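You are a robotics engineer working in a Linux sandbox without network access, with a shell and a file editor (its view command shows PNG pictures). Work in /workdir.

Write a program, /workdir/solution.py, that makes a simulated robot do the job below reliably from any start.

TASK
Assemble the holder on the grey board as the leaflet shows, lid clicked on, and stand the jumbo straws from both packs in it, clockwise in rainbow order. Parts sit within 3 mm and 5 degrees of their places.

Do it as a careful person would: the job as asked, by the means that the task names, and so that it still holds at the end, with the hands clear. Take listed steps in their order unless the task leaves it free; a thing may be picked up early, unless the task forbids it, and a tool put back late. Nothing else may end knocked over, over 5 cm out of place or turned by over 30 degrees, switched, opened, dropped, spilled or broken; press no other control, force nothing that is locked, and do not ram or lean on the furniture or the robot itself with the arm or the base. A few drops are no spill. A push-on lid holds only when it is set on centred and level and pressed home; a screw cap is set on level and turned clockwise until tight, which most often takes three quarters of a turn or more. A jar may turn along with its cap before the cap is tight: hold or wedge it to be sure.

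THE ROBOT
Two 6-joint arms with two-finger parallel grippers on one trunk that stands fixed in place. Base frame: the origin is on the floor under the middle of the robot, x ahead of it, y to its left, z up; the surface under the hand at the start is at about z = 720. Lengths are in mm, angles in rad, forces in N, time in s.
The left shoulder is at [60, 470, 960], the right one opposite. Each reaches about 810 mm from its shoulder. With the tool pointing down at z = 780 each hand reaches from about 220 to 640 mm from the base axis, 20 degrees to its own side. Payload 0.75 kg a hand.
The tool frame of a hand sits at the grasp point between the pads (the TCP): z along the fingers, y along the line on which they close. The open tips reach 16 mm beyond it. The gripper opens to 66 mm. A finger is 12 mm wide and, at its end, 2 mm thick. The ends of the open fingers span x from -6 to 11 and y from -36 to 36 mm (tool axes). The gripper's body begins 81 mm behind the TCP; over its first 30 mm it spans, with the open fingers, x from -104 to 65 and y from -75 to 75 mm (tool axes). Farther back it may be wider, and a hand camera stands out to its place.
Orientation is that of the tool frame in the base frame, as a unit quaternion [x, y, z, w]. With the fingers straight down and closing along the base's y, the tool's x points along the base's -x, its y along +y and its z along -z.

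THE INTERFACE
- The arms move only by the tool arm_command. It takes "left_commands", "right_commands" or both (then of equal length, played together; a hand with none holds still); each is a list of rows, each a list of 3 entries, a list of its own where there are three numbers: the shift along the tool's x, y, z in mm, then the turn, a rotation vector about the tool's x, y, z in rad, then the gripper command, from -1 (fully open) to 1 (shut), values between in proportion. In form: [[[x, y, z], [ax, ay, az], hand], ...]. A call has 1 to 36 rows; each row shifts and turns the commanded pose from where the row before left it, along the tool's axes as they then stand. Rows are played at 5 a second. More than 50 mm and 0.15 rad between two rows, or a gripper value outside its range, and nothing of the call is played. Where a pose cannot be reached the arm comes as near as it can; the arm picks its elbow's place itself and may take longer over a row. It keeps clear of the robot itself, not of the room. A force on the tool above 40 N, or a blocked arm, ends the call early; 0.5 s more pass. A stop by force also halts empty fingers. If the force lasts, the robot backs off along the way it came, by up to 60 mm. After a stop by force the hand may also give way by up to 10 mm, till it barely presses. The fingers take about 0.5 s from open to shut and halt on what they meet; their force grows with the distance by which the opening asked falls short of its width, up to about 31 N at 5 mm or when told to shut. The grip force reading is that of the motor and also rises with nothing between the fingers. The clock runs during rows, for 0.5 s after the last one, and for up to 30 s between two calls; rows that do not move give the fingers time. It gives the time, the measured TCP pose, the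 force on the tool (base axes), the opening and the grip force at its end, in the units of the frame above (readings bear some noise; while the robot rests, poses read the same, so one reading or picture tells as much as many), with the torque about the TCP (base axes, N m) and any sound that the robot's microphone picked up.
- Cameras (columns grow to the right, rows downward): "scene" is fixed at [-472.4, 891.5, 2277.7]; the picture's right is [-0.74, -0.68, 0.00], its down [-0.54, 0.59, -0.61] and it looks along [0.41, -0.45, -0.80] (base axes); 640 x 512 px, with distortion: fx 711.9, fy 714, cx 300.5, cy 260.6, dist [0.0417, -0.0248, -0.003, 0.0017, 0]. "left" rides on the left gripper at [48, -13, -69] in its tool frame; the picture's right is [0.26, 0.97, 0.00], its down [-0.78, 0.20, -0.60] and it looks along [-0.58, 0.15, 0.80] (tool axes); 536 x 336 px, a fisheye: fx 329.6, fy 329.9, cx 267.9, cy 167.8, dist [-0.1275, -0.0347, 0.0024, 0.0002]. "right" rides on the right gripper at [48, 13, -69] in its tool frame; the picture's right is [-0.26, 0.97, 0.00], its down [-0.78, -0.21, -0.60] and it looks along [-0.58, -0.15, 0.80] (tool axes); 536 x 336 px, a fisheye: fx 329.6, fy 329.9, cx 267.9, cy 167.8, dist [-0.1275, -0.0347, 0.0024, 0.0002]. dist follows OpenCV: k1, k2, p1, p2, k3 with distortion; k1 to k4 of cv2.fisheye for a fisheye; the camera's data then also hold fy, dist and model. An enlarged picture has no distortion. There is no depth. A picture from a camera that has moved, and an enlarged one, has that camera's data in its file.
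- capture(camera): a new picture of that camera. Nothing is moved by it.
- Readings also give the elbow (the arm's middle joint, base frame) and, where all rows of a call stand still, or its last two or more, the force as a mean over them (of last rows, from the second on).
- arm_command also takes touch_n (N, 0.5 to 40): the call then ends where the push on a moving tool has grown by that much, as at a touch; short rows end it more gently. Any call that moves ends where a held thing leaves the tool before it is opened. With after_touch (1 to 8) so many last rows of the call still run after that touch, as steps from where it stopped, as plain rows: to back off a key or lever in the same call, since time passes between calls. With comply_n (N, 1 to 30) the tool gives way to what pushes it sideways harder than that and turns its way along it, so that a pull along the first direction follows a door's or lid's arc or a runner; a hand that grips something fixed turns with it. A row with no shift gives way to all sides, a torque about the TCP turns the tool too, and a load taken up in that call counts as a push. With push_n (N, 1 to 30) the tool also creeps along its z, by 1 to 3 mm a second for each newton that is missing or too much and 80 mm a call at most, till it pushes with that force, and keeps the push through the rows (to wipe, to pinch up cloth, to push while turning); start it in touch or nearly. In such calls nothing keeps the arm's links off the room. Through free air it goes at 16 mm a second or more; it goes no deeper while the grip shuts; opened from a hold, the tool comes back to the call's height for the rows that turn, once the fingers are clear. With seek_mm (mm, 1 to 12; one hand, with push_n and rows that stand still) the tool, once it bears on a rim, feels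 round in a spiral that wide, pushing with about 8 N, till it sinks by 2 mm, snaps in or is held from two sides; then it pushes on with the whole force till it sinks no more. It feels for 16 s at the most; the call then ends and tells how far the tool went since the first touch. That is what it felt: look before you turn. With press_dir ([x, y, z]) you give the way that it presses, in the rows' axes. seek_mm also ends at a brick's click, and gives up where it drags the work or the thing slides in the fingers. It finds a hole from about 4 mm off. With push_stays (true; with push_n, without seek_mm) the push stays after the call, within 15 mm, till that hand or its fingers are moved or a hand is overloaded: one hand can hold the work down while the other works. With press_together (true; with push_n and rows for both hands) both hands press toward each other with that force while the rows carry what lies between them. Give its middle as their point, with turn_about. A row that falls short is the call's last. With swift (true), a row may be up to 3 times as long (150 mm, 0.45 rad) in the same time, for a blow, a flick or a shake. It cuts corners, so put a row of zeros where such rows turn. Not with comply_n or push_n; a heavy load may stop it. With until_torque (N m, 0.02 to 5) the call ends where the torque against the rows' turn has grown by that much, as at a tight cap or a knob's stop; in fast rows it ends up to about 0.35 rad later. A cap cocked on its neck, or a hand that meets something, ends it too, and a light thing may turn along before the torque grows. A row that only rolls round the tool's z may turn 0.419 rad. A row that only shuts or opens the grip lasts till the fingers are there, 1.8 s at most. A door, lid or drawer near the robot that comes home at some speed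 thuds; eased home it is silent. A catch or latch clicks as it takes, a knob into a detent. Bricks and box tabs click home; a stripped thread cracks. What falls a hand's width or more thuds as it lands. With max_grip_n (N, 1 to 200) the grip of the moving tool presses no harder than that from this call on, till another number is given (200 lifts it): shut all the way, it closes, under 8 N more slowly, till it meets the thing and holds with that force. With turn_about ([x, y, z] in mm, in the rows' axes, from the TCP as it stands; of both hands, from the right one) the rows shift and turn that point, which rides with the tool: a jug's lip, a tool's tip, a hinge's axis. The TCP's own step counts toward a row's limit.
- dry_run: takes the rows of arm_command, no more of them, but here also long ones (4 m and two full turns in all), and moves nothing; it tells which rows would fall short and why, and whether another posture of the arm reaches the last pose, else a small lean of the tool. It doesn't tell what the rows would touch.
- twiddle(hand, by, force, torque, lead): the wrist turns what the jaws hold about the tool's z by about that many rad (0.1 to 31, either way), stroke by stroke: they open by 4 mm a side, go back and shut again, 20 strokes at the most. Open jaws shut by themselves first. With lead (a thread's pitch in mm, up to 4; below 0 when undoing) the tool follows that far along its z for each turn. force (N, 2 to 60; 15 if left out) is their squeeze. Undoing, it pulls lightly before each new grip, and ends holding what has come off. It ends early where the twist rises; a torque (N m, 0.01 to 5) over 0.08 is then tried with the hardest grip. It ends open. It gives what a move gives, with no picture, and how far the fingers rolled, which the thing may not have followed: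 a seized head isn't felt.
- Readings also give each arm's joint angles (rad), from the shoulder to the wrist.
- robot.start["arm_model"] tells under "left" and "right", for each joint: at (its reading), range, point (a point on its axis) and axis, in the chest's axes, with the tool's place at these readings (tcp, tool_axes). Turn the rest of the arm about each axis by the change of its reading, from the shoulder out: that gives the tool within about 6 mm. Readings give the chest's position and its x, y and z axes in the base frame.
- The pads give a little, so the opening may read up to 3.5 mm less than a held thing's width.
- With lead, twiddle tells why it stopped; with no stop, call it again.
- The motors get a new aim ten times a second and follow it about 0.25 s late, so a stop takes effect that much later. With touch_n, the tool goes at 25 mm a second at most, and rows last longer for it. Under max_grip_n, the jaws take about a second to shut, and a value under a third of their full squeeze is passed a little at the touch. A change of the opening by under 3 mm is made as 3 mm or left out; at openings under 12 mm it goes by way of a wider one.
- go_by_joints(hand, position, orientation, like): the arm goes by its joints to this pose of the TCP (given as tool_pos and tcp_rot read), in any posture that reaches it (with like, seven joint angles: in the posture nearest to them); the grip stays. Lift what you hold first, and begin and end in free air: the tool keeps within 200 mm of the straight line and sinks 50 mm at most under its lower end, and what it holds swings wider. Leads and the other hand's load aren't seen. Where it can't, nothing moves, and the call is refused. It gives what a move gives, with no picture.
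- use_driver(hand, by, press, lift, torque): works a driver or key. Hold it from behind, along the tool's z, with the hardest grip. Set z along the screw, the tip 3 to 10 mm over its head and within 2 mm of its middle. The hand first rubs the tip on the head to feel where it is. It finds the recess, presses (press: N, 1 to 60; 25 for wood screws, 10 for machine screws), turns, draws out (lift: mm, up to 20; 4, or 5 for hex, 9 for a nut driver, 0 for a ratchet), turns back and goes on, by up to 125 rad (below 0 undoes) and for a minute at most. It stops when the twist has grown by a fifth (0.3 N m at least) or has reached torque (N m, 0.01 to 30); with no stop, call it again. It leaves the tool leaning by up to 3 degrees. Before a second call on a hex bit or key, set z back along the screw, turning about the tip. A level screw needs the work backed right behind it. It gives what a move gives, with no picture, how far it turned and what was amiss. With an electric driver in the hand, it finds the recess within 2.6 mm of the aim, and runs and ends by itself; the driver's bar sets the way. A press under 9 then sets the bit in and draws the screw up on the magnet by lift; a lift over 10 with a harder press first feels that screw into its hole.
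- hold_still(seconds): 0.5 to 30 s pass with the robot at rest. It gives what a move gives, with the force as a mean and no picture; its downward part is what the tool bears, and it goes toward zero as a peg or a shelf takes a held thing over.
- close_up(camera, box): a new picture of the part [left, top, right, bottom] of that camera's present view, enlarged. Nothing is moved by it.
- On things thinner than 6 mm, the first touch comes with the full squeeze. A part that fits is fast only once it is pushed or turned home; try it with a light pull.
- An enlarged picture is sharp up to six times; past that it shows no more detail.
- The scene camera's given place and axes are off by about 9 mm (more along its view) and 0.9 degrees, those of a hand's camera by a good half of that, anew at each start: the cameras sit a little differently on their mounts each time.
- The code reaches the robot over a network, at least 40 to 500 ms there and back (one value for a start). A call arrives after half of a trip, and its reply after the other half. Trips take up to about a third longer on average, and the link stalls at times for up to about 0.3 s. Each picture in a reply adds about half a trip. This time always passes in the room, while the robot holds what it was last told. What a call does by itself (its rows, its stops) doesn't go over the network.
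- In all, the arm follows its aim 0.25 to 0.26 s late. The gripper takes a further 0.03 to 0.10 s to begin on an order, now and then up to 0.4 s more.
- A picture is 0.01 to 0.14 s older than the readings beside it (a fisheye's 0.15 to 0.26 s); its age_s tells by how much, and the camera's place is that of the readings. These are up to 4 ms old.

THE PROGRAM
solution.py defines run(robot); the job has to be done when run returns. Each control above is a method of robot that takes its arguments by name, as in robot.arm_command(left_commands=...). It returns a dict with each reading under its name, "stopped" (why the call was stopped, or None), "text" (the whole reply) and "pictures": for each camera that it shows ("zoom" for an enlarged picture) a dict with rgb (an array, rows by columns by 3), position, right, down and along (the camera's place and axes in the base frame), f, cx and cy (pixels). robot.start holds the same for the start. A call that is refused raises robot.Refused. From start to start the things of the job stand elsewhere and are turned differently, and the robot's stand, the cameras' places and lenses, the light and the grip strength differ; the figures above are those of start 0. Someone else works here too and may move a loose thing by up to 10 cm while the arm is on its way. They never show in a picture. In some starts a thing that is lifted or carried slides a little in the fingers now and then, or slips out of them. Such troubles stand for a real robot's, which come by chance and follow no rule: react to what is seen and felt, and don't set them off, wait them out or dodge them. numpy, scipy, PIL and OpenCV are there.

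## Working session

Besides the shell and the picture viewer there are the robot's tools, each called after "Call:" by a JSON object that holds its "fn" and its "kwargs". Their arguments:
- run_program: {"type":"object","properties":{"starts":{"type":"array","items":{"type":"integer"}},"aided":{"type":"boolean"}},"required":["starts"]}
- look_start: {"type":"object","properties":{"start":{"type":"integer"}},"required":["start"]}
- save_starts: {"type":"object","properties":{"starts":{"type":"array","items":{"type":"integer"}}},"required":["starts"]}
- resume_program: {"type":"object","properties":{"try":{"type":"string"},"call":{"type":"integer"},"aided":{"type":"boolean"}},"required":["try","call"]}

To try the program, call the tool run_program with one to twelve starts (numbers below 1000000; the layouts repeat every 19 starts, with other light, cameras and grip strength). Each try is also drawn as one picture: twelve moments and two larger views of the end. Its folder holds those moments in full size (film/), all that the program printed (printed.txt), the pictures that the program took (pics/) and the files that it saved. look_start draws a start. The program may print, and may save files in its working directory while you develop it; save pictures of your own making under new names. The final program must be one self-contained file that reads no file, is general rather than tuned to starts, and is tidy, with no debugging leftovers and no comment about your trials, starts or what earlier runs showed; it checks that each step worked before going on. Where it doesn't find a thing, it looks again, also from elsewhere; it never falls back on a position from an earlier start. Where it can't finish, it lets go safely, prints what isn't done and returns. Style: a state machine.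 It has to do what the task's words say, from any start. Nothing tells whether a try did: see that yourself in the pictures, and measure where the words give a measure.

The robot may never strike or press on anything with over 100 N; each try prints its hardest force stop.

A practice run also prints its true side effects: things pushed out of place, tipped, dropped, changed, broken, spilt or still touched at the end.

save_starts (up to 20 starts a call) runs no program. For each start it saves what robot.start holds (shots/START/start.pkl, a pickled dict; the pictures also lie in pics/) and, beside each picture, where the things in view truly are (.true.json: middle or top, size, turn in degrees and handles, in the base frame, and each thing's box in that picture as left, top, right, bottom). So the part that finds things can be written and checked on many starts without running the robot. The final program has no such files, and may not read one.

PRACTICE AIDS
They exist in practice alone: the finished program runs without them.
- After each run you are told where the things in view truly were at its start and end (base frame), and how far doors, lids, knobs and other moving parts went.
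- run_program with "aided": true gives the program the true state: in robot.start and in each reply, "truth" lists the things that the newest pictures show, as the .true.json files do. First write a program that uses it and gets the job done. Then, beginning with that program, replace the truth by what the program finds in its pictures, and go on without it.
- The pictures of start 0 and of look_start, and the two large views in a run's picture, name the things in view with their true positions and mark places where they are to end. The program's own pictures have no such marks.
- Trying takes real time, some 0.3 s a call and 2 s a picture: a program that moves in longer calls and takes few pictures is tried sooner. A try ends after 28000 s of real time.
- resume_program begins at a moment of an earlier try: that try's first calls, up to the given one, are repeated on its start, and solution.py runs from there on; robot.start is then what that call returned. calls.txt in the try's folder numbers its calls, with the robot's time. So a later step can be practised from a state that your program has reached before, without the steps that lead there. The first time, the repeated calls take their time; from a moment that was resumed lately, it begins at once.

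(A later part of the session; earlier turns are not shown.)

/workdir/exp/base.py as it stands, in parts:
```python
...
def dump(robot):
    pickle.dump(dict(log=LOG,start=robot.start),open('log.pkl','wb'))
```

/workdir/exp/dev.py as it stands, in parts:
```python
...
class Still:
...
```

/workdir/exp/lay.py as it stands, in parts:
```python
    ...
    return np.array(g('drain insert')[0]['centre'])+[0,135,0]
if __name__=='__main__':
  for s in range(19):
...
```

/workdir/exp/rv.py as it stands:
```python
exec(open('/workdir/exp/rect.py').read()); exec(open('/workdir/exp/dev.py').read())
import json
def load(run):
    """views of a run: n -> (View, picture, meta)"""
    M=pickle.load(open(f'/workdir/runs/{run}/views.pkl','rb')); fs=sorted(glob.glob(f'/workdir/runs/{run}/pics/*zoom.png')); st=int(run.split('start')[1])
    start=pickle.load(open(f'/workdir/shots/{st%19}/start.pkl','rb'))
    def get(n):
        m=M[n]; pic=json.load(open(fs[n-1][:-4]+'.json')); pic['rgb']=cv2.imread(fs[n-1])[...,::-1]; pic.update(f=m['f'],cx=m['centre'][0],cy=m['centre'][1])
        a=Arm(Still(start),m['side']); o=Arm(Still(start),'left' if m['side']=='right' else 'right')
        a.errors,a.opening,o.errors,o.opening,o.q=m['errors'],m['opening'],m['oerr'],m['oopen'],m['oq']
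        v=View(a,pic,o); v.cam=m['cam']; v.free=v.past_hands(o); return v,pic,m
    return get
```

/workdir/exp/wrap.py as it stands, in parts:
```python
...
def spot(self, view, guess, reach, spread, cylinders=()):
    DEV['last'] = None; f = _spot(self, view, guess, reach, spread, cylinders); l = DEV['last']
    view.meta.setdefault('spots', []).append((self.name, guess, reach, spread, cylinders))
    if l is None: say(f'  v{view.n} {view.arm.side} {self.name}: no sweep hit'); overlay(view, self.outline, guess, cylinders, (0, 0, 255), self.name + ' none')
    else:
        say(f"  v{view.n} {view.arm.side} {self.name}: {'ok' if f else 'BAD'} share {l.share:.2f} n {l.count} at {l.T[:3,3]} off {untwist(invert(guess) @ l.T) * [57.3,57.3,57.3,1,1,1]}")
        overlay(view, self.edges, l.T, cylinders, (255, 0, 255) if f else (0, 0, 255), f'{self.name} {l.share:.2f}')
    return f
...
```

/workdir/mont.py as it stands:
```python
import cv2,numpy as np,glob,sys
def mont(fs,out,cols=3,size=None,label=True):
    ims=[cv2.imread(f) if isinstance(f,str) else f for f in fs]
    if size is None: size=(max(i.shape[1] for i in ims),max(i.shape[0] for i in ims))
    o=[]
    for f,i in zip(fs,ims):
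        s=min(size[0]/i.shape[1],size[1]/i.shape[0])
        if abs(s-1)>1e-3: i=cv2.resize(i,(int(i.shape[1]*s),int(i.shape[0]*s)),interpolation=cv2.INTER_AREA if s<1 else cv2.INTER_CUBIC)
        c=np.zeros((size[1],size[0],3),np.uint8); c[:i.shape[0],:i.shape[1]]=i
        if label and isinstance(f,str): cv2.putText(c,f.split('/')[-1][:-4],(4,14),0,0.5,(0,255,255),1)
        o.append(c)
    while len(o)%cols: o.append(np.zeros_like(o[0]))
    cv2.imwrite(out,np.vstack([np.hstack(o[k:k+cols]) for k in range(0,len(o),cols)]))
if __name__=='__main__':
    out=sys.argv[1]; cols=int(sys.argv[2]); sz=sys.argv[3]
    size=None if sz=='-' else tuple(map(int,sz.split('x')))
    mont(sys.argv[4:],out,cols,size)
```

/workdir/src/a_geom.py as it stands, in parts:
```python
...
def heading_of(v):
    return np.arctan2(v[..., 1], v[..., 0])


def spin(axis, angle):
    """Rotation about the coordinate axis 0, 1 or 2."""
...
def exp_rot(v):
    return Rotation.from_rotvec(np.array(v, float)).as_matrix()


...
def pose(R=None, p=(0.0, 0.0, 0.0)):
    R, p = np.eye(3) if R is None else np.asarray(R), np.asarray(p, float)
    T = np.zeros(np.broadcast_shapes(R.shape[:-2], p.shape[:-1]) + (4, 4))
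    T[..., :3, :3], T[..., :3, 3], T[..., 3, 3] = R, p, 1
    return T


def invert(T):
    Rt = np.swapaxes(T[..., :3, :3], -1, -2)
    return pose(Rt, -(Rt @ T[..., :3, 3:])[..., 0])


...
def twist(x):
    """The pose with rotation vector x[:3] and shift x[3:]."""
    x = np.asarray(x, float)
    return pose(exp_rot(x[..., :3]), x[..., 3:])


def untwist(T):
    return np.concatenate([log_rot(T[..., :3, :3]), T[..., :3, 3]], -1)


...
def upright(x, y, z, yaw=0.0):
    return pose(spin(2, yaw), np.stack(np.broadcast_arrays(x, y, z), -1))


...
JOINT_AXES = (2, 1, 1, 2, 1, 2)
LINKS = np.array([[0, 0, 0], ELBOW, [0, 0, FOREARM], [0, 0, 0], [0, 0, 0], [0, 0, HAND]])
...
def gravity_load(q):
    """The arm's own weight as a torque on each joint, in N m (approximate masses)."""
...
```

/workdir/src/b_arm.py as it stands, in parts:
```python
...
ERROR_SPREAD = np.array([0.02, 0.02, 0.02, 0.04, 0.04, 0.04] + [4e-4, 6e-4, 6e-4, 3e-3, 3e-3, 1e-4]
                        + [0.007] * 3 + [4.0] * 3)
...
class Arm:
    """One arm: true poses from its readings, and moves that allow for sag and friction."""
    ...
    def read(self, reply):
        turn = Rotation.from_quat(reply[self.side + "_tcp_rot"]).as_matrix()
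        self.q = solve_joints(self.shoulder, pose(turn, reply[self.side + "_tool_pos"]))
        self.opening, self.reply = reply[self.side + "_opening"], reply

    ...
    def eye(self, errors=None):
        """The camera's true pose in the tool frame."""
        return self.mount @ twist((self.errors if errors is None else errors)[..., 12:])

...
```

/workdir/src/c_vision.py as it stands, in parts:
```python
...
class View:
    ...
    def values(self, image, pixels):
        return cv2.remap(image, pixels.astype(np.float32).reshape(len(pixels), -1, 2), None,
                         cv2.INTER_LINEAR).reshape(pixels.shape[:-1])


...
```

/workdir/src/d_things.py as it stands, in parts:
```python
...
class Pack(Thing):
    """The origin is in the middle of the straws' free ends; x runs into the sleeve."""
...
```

View /workdir/v/m.png

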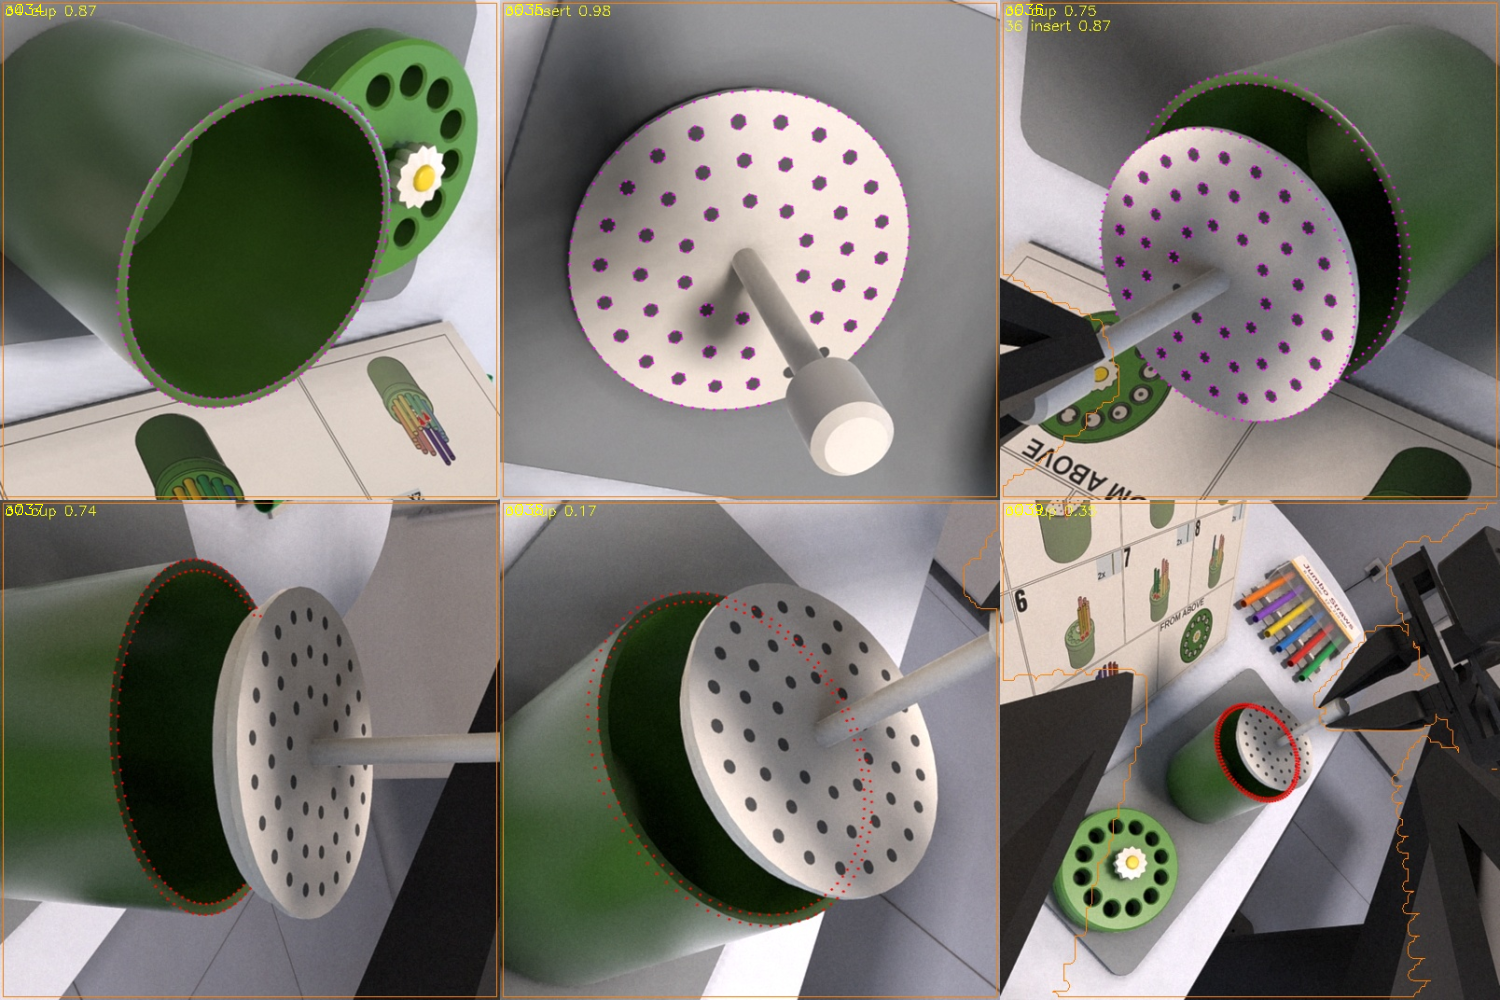

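```bash
cd /workdir; grep -v "^  File\|^    " runs/013_start5/log.txt | cut -c1-170 | sed -n '1,/misfits/p' | head -70; cat exp/dev.py | head -30; ls runs/013_start5/pics | head -5; cat runs/013_start5/pics/$(ls runs/013_start5/pics | grep json | sed -n 5p) | tr -d ' \n' | cut -c1-600
```

```text
[0] == survey  t=0
[7]   v1 left lid: ok share 1.00 n 288 at [447.5 179.8 753.4] off [  1.8   0.9  -7.1 -44.8  47.5   6.4]
[9]   v2 left cup: ok share 0.89 n 161 at [425.2  37.2 831.5] off [ 1.6  0.5 -0.   0.2 -8.   0.5]
[12]   v3 right insert: ok share 1.00 n 377 at [386.5 -78.3 740.9] off [ -3.2   2.1  -6.4 -20.5 -35.    6.9]
[14]   v4 right cup: ok share 0.86 n 155 at [418.   37.5 837.2] off [-1.1  2.8 -0.  -3.3 -1.7  6.2]
[16]   v5 right insert: ok share 1.00 n 346 at [413.4 -98.1 734.9] off [0.4 0.2 0.3 3.3 3.8 0.9]
[18]   v6 right cup: ok share 0.92 n 166 at [428.1  33.2 834.5] off [ 0.4 -0.3 -0.   2.7  6.8  3.5]
[20]   v7 right insert: ok share 1.00 n 342 at [414.6 -99.5 733.9] off [-0.1 -0.7  0.9  1.1  4.1 -0.1]
[23]   v8 left lid: ok share 0.99 n 280 at [429.4 167.3 748. ] off [-0.7  1.3 -1.   5.9 -0.5  1. ]
[25]   v9 left cup: ok share 0.84 n 151 at [424.3  33.5 831.2] off [-0.1  0.8  0.   2.7  0.8  0.2]
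[27]   v10 left lid: ok share 1.00 n 327 at [431.2 178.1 744.6] off [-0.4  0.2  1.4 -7.6  0.8 -2.4]
[29]   v11 left cup: ok share 0.89 n 160 at [422.5  38.1 830.3] off [-0.3 -0.8 -0.   2.5 -2.3 -0.7]
[31]   v12 left leaflet: ok share 1.00 n 192 at [535.   50.4 720.5] off [-0.6  0.   0.6  1.1 13.6  0.5]
[31] == calibrate  t=55
[33]   v13 left lid: ok share 1.00 n 286 at [432.2 172.1 747.2] off [ 0.1  0.3 -0.1 -0.   0.7  0.2]
[35]   v14 left lid: ok share 1.00 n 319 at [433.6 171.5 749.5] off [-0.7  0.6  1.2  0.2  1.6  2.5]
[35]   misfit [0.9 0.8 1.  0.4 0.5 0.7 0.8 2.5 0.7 0.8 0.7 0.9 3.1]
[37]   v15 left lid: ok share 1.00 n 285 at [438.  171.2 749. ] off [-0.  -0.6 -0.4 -1.2  3.1  2. ]
[39]   v16 left cup: ok share 1.00 n 180 at [423.5  37.2 829.9] off [ 0.2 -0.5  0.  -0.1 -2.4 -1.1]
[41]   v17 left lid: ok share 1.00 n 303 at [430.8 175.1 746. ] off [-0.6  0.3 -0.9 -3.3 -4.8 -1. ]
[43]   v18 left lid: ok share 1.00 n 328 at [434.8 174.5 746.6] off [-0.9 -0.3  0.1 -1.2 -0.8 -0.4]
[45]   v19 left left pack: ok share 1.00 n 465 at [408.8 313.5 738.8] off [ 0.4 -0.8 -9.8 18.  37.1  1.8]
[47]   v20 left left pack: ok share 0.98 n 456 at [409.3 306.1 736. ] off [ 0.5 -0.5 -0.1 -7.6 -1.7 -1. ]
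[49]   v21 left left pack: ok share 1.00 n 464 at [412.4 305.3 739.4] off [ 0.4  0.9  1.3 -2.1 -2.7  2.4]
[49]   misfit [0.8 1.4 1.  0.4 0.5 0.7 0.9 2.4 0.8 1.8 1.1 1.5 2.1 1.4 0.8 1.4 1.3 1.9 1.6 3.2]
[51]   v22 left left pack: ok share 0.98 n 459 at [408.4 304.9 737.2] off [ 0.3  0.  -1.3 -1.3  3.4  0.2]
[54]   v23 right insert: ok share 1.00 n 352 at [416.8 -98.7 735.7] off [-0.   0.6 -0.3 -5.   0.8  1.7]
[56]   v24 right insert: ok share 0.99 n 354 at [417.1 -99.4 734.2] off [ 0.5  0.1  0.1 -1.1  1.   0.2]
[58]   v25 right insert: ok share 0.99 n 353 at [ 414.8 -102.1  733.3] off [-0.4 -0.2 -0.3  1.8 -1.1 -0.7]
[60]   v26 right cup: ok share 0.84 n 151 at [423.1  33.4 829.9] off [-0.6 -0.2  0.   2.2 -3.1 -1.1]
[62]   v27 right insert: ok share 1.00 n 359 at [ 416.7 -103.3  734.5] off [ 0.2 -0.1  0.2  2.1  1.5  0.5]
[64]   v28 right insert: ok share 1.00 n 323 at [416.8 -99.  736.1] off [ 0.   0.4  0.2 -2.6  0.6  2.1]
[66]   v29 right right pack: ok share 1.00 n 467 at [ 487.2 -233.   734.7] off [ 0.2  0.9 -3.2  8.  41.3 -2.3]
[68]   v30 right right pack: ok share 0.99 n 451 at [ 487.8 -229.7  735.1] off [-0.5  0.2  1.1 -2.9  0.8 -1.9]
[70]   v31 right right pack: ok share 0.98 n 458 at [ 488.4 -228.2  736.9] off [-0.   0.1  0.3 -2.4  0.4 -0.1]
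[72]   v32 right right pack: ok share 0.98 n 457 at [ 490.7 -225.8  739.6] off [-0.   0.5 -0.3 -3.7  2.7  2.6]
[74]   v33 right leaflet: ok share 0.95 n 183 at [536.4  48.7 723.3] off [ 0.3 -0.2 -1.   1.4 -1.7  3.3]
[75] misfits [0.8 1.5 1.  0.9 0.5 0.8 1.4 2.3 0.9 1.9 1.1 1.4 2.  1.6 0.9 1.5 1.2 1.6 1.  0.9 1.7 1.2 1.4 1.5 0.8 1.4 2.  1.3 0.5]
import pickle,glob,os,time
for f in sorted(glob.glob('/workdir/src/[a-f]_*.py')): exec(compile(open(f).read(),f,'exec'))
exec(open('/workdir/mont.py').read().split("if __name__")[0])
np.set_printoptions(precision=2,suppress=True,linewidth=200)
class Still:
    def __init__(s,start): s.start=start
def draw(view,pic,model,T,cyl=(),im=None,gain=1.0):
    im=np.clip(pic['rgb'][...,::-1]*gain,0,255).astype('u1').copy() if im is None else im
    M=invert(view.cam)@T
    for P,t,c in model(invert(M)[:3,3]):
        if not len(P): continue
        P=P[~hidden(apply(T,P),view.cam[:3,3],cyl)]
        for u in view.pixels(apply(M,P)):
            if np.abs(u).max()<5000: cv2.circle(im,tuple(int(round(x*16)) for x in u),14,(255,0,255) if c[0]!='-' else (255,255,0),-1,cv2.LINE_AA,4)
    cs,_=cv2.findContours((view.free>.5).astype('u1'),cv2.RETR_LIST,cv2.CHAIN_APPROX_NONE); cv2.drawContours(im,cs,-1,(0,128,255),1)
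    return im
000_left.json
000_left.png
000_right.json
000_right.png
000_scene.json
{"position":[225.6,160.6,1247.0],"right":[-0.3999,0.8059,-0.4367],"down":[0.794,0.5426,0.2742],"along":[0.458,-0.237,-0.8568],"f":497.1,"cx":259.0,"cy":283.0,"age_s":0.238}
```

```bash
cd /workdir; cat > exp/sights.py <<'E'
"""sights.py run... : cache the sightings of runs (side, name, q, seen, weight)"""
import sys
exec(open('/workdir/exp/rv.py').read())
for run in sys.argv[1:]:
    get=load(run); M=pickle.load(open(f'/workdir/runs/{run}/views.pkl','rb')); out=[]
    for n in sorted(M):
        if n>35: break
        for name,guess,reach,spread,cyl in M[n].get('spots',[])[:1]:
            th={'cup':Cup,'lid':Lid,'insert':Insert}.get(name); th=th() if th else Pack(name) if 'pack' in name else None
            if th is None: continue
            v,pic,m=get(n); f=th.spot(v,guess,reach,(0.05,0.05,0.2,40,40,25),cyl)
            if f: out.append(dict(n=n,side=m['side'],name=name,q=m['q'],seen=invert(v.cam)@f.T,w=f.weight,T=f.T,height=th.height))
    pickle.dump(out,open(f'/workdir/runs/{run}/sights.pkl','wb')); print(run,len(out))
E
export OMP_NUM_THREADS=1; (python exp/sights.py 013_start5 012_start0 012_start13 &  python exp/sights.py 013_start7 012_start7; wait) 2>&1 | tail -12
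```

```text
013_start7 33
012_start7 13
013_start5 33
012_start0 32
012_start13 31
```

```bash
cd /workdir; cat > exp/cal2.py <<'E'
import sys
exec(open('/workdir/exp/dev.py').read())
def getarms(run):
    st=int(run.split('start')[1]); start=pickle.load(open(f'/workdir/shots/{st%19}/start.pkl','rb'))
    return {s:Arm(Still(start),s) for s in ('left','right')}
def fit(run,extra,verbose=False):
    S=pickle.load(open(f'/workdir/runs/{run}/sights.pkl','rb')); arms=getarms(run)
    names=list(dict.fromkeys(s['name'] for s in S)); which=np.array([names.index(s['name']) for s in S])
    side=np.array([s['side']=='right' for s in S]).astype(int); q=np.array([s['q'] for s in S]); seen=np.array([s['seen'] for s in S])
    W=[]
    for s in S:
        play=np.array([untwist(invert(s['seen'])@twist(x)@s['seen']) for x in np.diag([0.002]*3+[0.4]*3)])
        W.append(np.linalg.cholesky(np.linalg.inv(np.linalg.inv(s['w']/4+1e-4*np.eye(6))+play.T@play)).T)
    W=np.array(W); H=np.array([next(s['height'] for s in S if s['name']==n) for n in names])
    P0=np.array([[*np.median([s['T'][:2,3] for s in S if s['name']==n],0),heading_of([s for s in S if s['name']==n][-1]['T'][:3,0])] for n in names])
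    load=gravity_load(q); groups=dict(base=ERROR_SPREAD)
    sp=dict(play=np.array([0,.005,.005,.01,.01,.002]),tilt=np.full(2,.01),shift=np.full(3,3.),links=np.full(4,2.),f=np.array([.01]),
            sin=np.full(12,.005),gain=np.full(6,.01),axes=np.full(8,.008),aspect=np.array([.003]),dist=np.array([.01]))
    for e in extra: groups[e]=sp[e]
    spread=np.concatenate(list(groups.values())); N=len(spread); off=dict(zip(groups,np.cumsum([0]+[len(g) for g in groups.values()])))
    def part(e,k): return e[off[k]:off[k]+len(groups[k])] if k in groups else np.zeros(len(sp[k]))
    def cam(arm,e,q,load):
        b=part(e,'base') if 0 else e[:18]
        qq=q+b[:6]+b[6:12]*load+part(e,'play')*np.tanh(load/0.05)+part(e,'sin')[:6]*np.sin(2*q)+part(e,'sin')[6:]*np.cos(2*q)+part(e,'gain')*q
        t=part(e,'tilt'); R=exp_rot([t[0],t[1],0]); p=arm.shoulder+part(e,'shift')+np.zeros((len(q),3)); L=LINKS.copy(); l=part(e,'links'); L[1,2]+=l[0]; L[2,2]+=l[1]; L[1,1]+=l[2]; L[0,0]+=l[3]
        ax=part(e,'axes')
        for k,axis in enumerate(JOINT_AXES):
            if 1<=k<=4: R=R@spin(0,ax[k-1])
            if k==2: R=R@spin(2,ax[4])
            R=R@spin(axis,qq[:,k]); p=p+R@L[k]
        return pose(R,p)@arm.mount@twist(b[12:])
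    def mis(x):
        E=x[:2*N].reshape(2,-1)*spread; P=x[2*N:].reshape(-1,3); pl=upright(P[:,0],P[:,1],H,P[:,2]); C=np.zeros_like(seen); sn=seen.copy()
        for k,a in enumerate(arms.values()):
            C[side==k]=cam(a,E[k],q[side==k],load[side==k]); sn[side==k,2,3]*=1+part(E[k],'f')[0]
        return untwist(invert(C@sn)@pl[which])
    def res(x):
        m=(W@mis(x)[...,None])[...,0]; return np.r_[m.ravel(),x[:2*N],1e-2*(x[2*N:]-P0.ravel())]
    r=least_squares(res,np.r_[np.zeros(2*N),P0.ravel()],x_scale='jac',max_nfev=30); m=(W@mis(r.x)[...,None])[...,0]
    rms=[np.sqrt((m[side==k]**2).mean()) for k in (0,1)]; P=r.x[2*N:].reshape(-1,3)
    print(f"{run} {'+'.join(extra):22s} cost {2*r.cost:6.0f} rms {rms[0]:.2f} {rms[1]:.2f} cup {P[names.index('cup'),:2]}",*[f"{e}{np.round(part(r.x[k*N:(k+1)*N],e),1)}" for e in extra[:1] for k in (0,1)])
    if verbose:
        for s,d,l in zip(S,mis(r.x),load): print(s['n'],s['side'],s['name'],s['q'],l,d*[1e3,1e3,1e3,1,1,1])
if __name__=='__main__':
    np.set_printoptions(precision=1,suppress=True,linewidth=220)
    for run in sys.argv[1:]:
        for ex in ([],['play'],['tilt','shift'],['links'],['f'],['sin'],['gain'],['axes']): fit(run,ex)
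E
OMP_NUM_THREADS=1 python exp/cal2.py 013_start5 013_start7 012_start0 012_start13 2>&1 | cut -c1-230
```

```text
013_start5                        cost    588 rms 1.80 1.52 cup [427.  35.]
013_start5 play                   cost    574 rms 1.78 1.52 cup [427.   34.9] play[ 0.   0.1 -0.1  0.1  0.3 -0. ] play[-0.   0.2 -0.2  0.   0.2  0. ]
013_start5 tilt+shift             cost    544 rms 1.73 1.49 cup [424.9  33.9] tilt[0.4 0.7] tilt[-0.7  0.1]
013_start5 links                  cost    566 rms 1.72 1.52 cup [429.2  33.2] links[-0.3  0.2  1.7  2.4] links[ 0.2 -0.1 -0.  -0.4]
013_start5 f                      cost    586 rms 1.80 1.52 cup [427.3  35.1] f[0.3] f[0.3]
013_start5 sin                    cost    458 rms 1.63 1.26 cup [426.  36.] sin[ 0.4 -0.4  0.3 -0.7  1.  -0.4  1.2  0.  -0.3 -2.   0.2  0.5] sin[ 0.7 -1.   0.5 -1.   0.7  0.8  1.   0.2  0.6  0.4  0.9  0.3]
013_start5 gain                   cost    510 rms 1.70 1.39 cup [426.4  36.5] gain[ 0.8 -0.4 -0.4 -1.  -0.6 -0.1] gain[-0.9 -0.4 -0.5 -0.5 -1.  -0.2]
013_start5 axes                   cost    573 rms 1.78 1.50 cup [426.9  35.2] axes[ 0.3  0.3  0.5 -0.2 -0.2  0.   0.  -0. ] axes[-0.2 -0.2  0.4 -0.6  0.9  0.  -0.   0. ]
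013_start7                        cost     77 rms 0.69 0.41 cup [470.6 -35.9]
013_start7 play                   cost     76 rms 0.69 0.40 cup [470.7 -36. ] play[ 0.   0.1 -0.  -0.  -0.  -0. ] play[-0.   0.1 -0.1  0.1  0.1 -0. ]
013_start7 tilt+shift             cost     47 rms 0.43 0.38 cup [469.6 -36.5] tilt[ 0.5 -0.8] tilt[0.1 0. ]
013_start7 links                  cost     74 rms 0.67 0.40 cup [469.4 -35.9] links[-0.   0.  -0.4 -0.5] links[-0.4  0.3  0.1 -0.1]
013_start7 f                      cost     77 rms 0.69 0.41 cup [470.6 -35.9] f[-0.1] f[0.1]
013_start7 sin                    cost     65 rms 0.62 0.37 cup [470.6 -35.7] sin[ 0.6  0.1  0.1  0.3  0.  -0.4  0.   0.1  0.3  0.4  0.2  0.3] sin[ 0.2 -0.2 -0.  -0.2  0.3 -0.1  0.1 -0.4  0.2  0.1 -0.1 -0.1]
013_start7 gain                   cost     75 rms 0.69 0.40 cup [470.8 -36. ] gain[-0.   0.   0.1  0.   0.1 -0. ] gain[ 0.1 -0.1  0.1 -0.1 -0.   0. ]
013_start7 axes                   cost     66 rms 0.61 0.39 cup [470.8 -35.7] axes[ 0.3 -0.1 -0.2  0.4 -0.4  0.  -0.   0. ] axes[-0.1  0.2  0.1  0.1  0.3  0.  -0.   0. ]
012_start0                        cost     87 rms 0.51 0.60 cup [329.2  54.6]
012_start0 play                   cost     81 rms 0.51 0.53 cup [329.3  54.7] play[-0.  -0.   0.  -0.1  0.  -0. ] play[ 0.   0.1 -0.1 -0.1  0.2  0. ]
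012_start0 tilt+shift             cost     81 rms 0.49 0.59 cup [328.   53.9] tilt[ 0.1 -0.3] tilt[-0.2 -0.2]
012_start0 links                  cost     80 rms 0.48 0.59 cup [327.7  53.2] links[ 0.3  0.6 -0.2 -0.4] links[-0.8  0.2  0.4 -0.3]
012_start0 f                      cost     84 rms 0.50 0.61 cup [329.1  54.9] f[-0.4] f[0.3]
012_start0 sin                    cost     71 rms 0.46 0.48 cup [329.1  54. ] sin[ 0.1  0.2  0.   0.2  0.2 -0.1 -0.   0.3  0.3 -0.1 -0.2  0.2] sin[-0.   0.3  0.3  0.2  0.6 -0.2 -0.1 -0.4 -0.1  0.3  0.1  0.2]
012_start0 gain                   cost     79 rms 0.47 0.56 cup [329.1  54.3] gain[-0.1  0.3  0.2 -0.1  0.1  0.1] gain[ 0.   0.  -0.1 -0.2 -0.3 -0. ]
012_start0 axes                   cost     81 rms 0.50 0.56 cup [328.8  54.5] axes[ 0.2 -0.   0.  -0.1  0.2  0.  -0.  -0. ] axes[-0.2  0.   0.3 -0.2 -0.2  0.  -0.   0. ]
012_start13                        cost     50 rms 0.41 0.37 cup [511.7  68.9]
012_start13 play                   cost     49 rms 0.40 0.36 cup [511.8  69. ] play[ 0.   0.  -0.1 -0.   0.   0. ] play[-0.   0.1 -0.  -0.1  0.  -0. ]
012_start13 tilt+shift             cost     42 rms 0.39 0.25 cup [510.9  68.6] tilt[ 0.1 -0. ] tilt[ 0.2 -0.7]
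012_start13 links                  cost     49 rms 0.39 0.36 cup [512.6  69.3] links[ 0.3  0.  -0.3 -0.2] links[0.  0.  0.4 0.4]
012_start13 f                      cost     50 rms 0.41 0.37 cup [511.7  68.9] f[0.1] f[-0.]
012_start13 sin                    cost     45 rms 0.36 0.33 cup [512.2  68.7] sin[ 0.2 -0.1 -0.   0.1 -0.2 -0.  -0.3 -0.  -0.4  0.1 -0.  -0. ] sin[-0.3  0.3 -0.1  0.3 -0.2  0.2 -0.2  0.3 -0.1 -0.   0.1 -0. ]
012_start13 gain                   cost     49 rms 0.39 0.37 cup [512.   68.8] gain[-0.2 -0.1  0.1 -0.   0.1  0. ] gain[ 0.  -0.2  0.   0.   0.  -0. ]
012_start13 axes                   cost     48 rms 0.39 0.35 cup [512.   68.8] axes[-0.1 -0.  -0.2  0.1 -0.2  0.  -0.   0. ] axes[-0.  -0.   0.2 -0.1  0.1  0.   0.  -0. ]
```

```bash
cd /workdir; for r in 013_start5 013_start7 012_start0 012_start13; do echo $r; sed -n 8,16p runs/$r/calls.txt | cut -c1-150; done
cat > /tmp/a.py <<'E'
exec(open('/workdir/exp/cal2.py').read().split("if __name__")[0])
np.set_printoptions(precision=1,suppress=True,linewidth=220)
fit('013_start5',[],True)
E
OMP_NUM_THREADS=1 python /tmp/a.py | cut -c1-200
```

```text
013_start5
8 13.5 s arm_command
9 13.6 s close_up
10 17.9 s arm_command
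11 23.5 s arm_command
12 23.5 s close_up
13 27.7 s arm_command
14 27.8 s close_up
15 32.2 s arm_command
16 32.3 s close_up
013_start7
8 14.1 s arm_command
9 14.3 s close_up
10 21.7 s arm_command
11 27.1 s arm_command
12 27.3 s close_up
13 32.1 s arm_command
14 32.4 s close_up
15 37.3 s arm_command
16 37.5 s close_up
012_start0
8 16.7 s arm_command
9 16.9 s close_up
10 22.7 s arm_command
11 27.8 s arm_command
12 28.1 s close_up
13 32.9 s arm_command
14 33.1 s close_up
15 34.9 s arm_command
16 35.2 s close_up
012_start13
8 17.7 s arm_command
9 18.2 s close_up
10 23.5 s arm_command
11 28.7 s arm_command
12 29.1 s close_up
13 34.6 s arm_command
14 35.1 s close_up
15 40.1 s arm_command
16 40.6 s close_up
013_start5                        cost    588 rms 1.80 1.52 cup [427.  35.]
1 left lid [-0.6 -0.   1.5 -0.5  1.5 -1.1] [0.  6.  4.6 0.4 0.1 0. ] [ 6.7  2.  -0.4 -2.3  1.8 -2.8]
2 left cup [-0.8 -0.1  1.4 -0.5  1.5 -1. ] [ 0.   5.4  4.6  0.4  0.3 -0. ] [ -16.1   -1.  -294.4    0.1   -1.6   -3.4]
3 right insert [0.7 0.2 1.3 0.3 1.2 2.2] [ 0.   7.6  4.9 -0.3  0.4 -0. ] [ 1.4  5.5  3.1  2.2  1.7 -0.6]
4 right cup [0.5 0.  1.8 1.2 0.7 1.8] [ 0.   6.5  5.  -0.5  0.1 -0. ] [   2.2   -2.2 -961.6   -3.2    0.2   -1.9]
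5 right insert [ 0.9 -0.3  2.   0.1  0.6  2.6] [ 0.   4.5  5.2 -0.1  0.7  0. ] [ 1.5  1.9  1.8 -0.8 -0.5 -0.6]
6 right cup [ 0.9 -0.2  1.7  0.3  1.4  0.3] [ 0.   4.8  4.8 -0.3  0.2 -0. ] [   0.7    1.3 -788.9    0.4    1.9   -1.7]
7 right insert [ 1.  -0.   1.6 -0.6  1.3 -1.6] [ 0.   6.   4.7  0.5  0.1 -0. ] [ 2.8  7.  -6.  -2.  -0.1 -0.1]
8 left lid [-0.5 -0.1  1.7  0.1  1.7  0.9] [ 0.   5.1  4.5 -0.1 -0.1  0. ] [-1.5 -0.4 16.6 -1.8  0.6 -1.2]
9 left cup [-0.6 -0.2  1.7  0.1  0.9  2.6] [ 0.   5.1  5.2 -0.1  0.6  0. ] [  -4.3   -5.  1452.1    1.1   -0.6   -1.2]
10 left lid [-0.9  0.2  1.2  0.6  1.5  2.3] [ 0.   7.8  4.7 -0.5  0.2  0. ] [ 1.6 -1.7 -5.4  0.6 -0.3  1. ]
11 left cup [-0.8  0.3  0.9  0.1  2.   0.6] [ 0.   8.   4.3 -0.1 -0.1 -0. ] [   1.3    7.8 1341.6   -1.     2.4    0.7]
13 left lid [-0.7  0.9  0.7  0.3  1.7  2.1] [ 0.  11.   4.4 -0.2 -0.2  0. ] [ 0.1 -4.5  5.2 -0.1  1.4  1.8]
14 left lid [-0.6  1.   0.6 -0.3  2.  -0.7] [ 0.  10.9  4.2  0.2 -0.4 -0. ] [  0.8  -6.  -12.    1.    1.4  -1.1]
15 left lid [-0.5  0.8  0.8 -0.2  1.5 -2.6] [ 0.  10.7  4.7  0.2  0.1 -0. ] [-3.4  3.3 -2.8 -0.3 -2.4 -1.3]
16 left cup [-0.8  0.5  1.4 -0.2  0.7 -2.7] [ 0.   9.2  4.8  0.1  0.4 -0. ] [ -3.5   6.4 351.1  -1.    0.4   0.7]
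17 left lid [-0.9 -0.   2.1  0.3  0.4 -2.7] [ 0.   6.   4.6 -0.1  0.5  0. ] [ 4.8 -6.2  4.2  0.7  0.1  0.1]
18 left lid [-0.6  0.2  2.1 -0.8  0.4 -1.6] [0.  6.7 4.1 0.2 0.2 0. ] [12.   3.3 -3.7  1.1 -0.4  0. ]
19 left left pack [-0.6 -0.4  1.7 -0.1  1.3 -2. ] [0.  3.4 4.8 0.1 0.4 0. ] [-6.8 13.7  0.4 -6.  -1.5 -1.7]
20 left left pack [ 0.  -0.3  2.2 -0.6  1.2 -0.6] [ 0.   3.7  4.3  0.4 -0.  -0. ] [-7.4 11.   5.2  0.6 -0.4  1.3]
21 left left pack [ 0.2 -0.5  2.6 -0.9  0.5 -2. ] [0.  2.4 4.6 0.3 0.2 0. ] [ -9.8 -14.3 -15.    0.6   2.3  -2. ]
22 left left pack [ 0.2 -0.5  2.6 -0.9  0.5 -2. ] [0.  2.3 4.6 0.3 0.3 0. ] [-13.4  -0.4   7.6   1.6  -1.1  -0.7]
23 right insert [ 0.2  0.2  2.2  1.1  1.2 -0.5] [ 0.   5.7  2.9 -0.5 -0.5 -0. ] [ 0.2 -4.7  9.6  1.3 -1.  -0.4]
24 right insert [ 0.4  0.2  1.9  0.3  0.7 -2.2] [ 0.   7.1  4.2 -0.1  0.2  0. ] [-7.  -2.1 -0.9  0.1 -0.5  0. ]
25 right insert [ 0.4  0.6  1.3  0.3  1.5 -1.3] [ 0.   9.1  4.1 -0.2 -0.2  0. ] [ 4.  -0.5  5.2 -0.7  1.  -0.7]
26 right cup [0.4 0.6 1.3 1.2 1.6 0.2] [ 0.   9.3  4.1 -0.7 -0.3 -0. ] [  10.3    0.7 -124.1   -2.5    1.3   -0.6]
27 right insert [0.6 0.9 0.8 0.5 1.9 0.7] [ 0.  10.8  4.2 -0.4 -0.3 -0. ] [-1.6 -0.3  0.1 -0.1 -0.5 -0.3]
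28 right insert [ 1.1  0.8  1.  -0.5  1.8 -0.6] [ 0.  10.3  4.1  0.4 -0.4  0. ] [ 3.6 -6.7 -2.4  1.7  0.3 -1.5]
29 right right pack [ 1.1  0.2  1.1 -0.1  1.6  2.3] [0.  7.5 4.7 0.1 0.2 0. ] [ -3.8 -17.    6.4  -3.5   0.8   2. ]
30 right right pack [ 0.7  0.4  1.5 -0.   1.5  0.8] [ 0.   8.2  4.   0.  -0.3 -0. ] [ 8.7 -5.5 -5.3 -0.3  1.   1.7]
31 right right pack [ 0.6 -0.1  2.3 -0.7  0.9 -0.5] [ 0.   4.6  3.7  0.4 -0.1 -0. ] [ 1.4 -1.4 -4.5 -0.4  1.   0.3]
32 right right pack [ 0.6 -0.1  2.3 -0.7  0.9 -0.5] [ 0.   4.6  3.7  0.3 -0.1 -0. ] [ 1.1 -8.9  3.   2.4 -1.6 -2.4]
34 right cup [ 0.6  0.2  1.7  0.7  1.2 -0. ] [ 0.   7.4  4.5 -0.5 -0.   0. ] [  1.   -6.4 103.    2.1   1.   -0.9]
35 right insert [ 0.7  0.4  1.7  0.4  1.2 -0. ] [ 0.   8.   3.9 -0.2 -0.1 -0. ] [-5.6  9.  -6.5 -1.8 -0.7  2.2]
```

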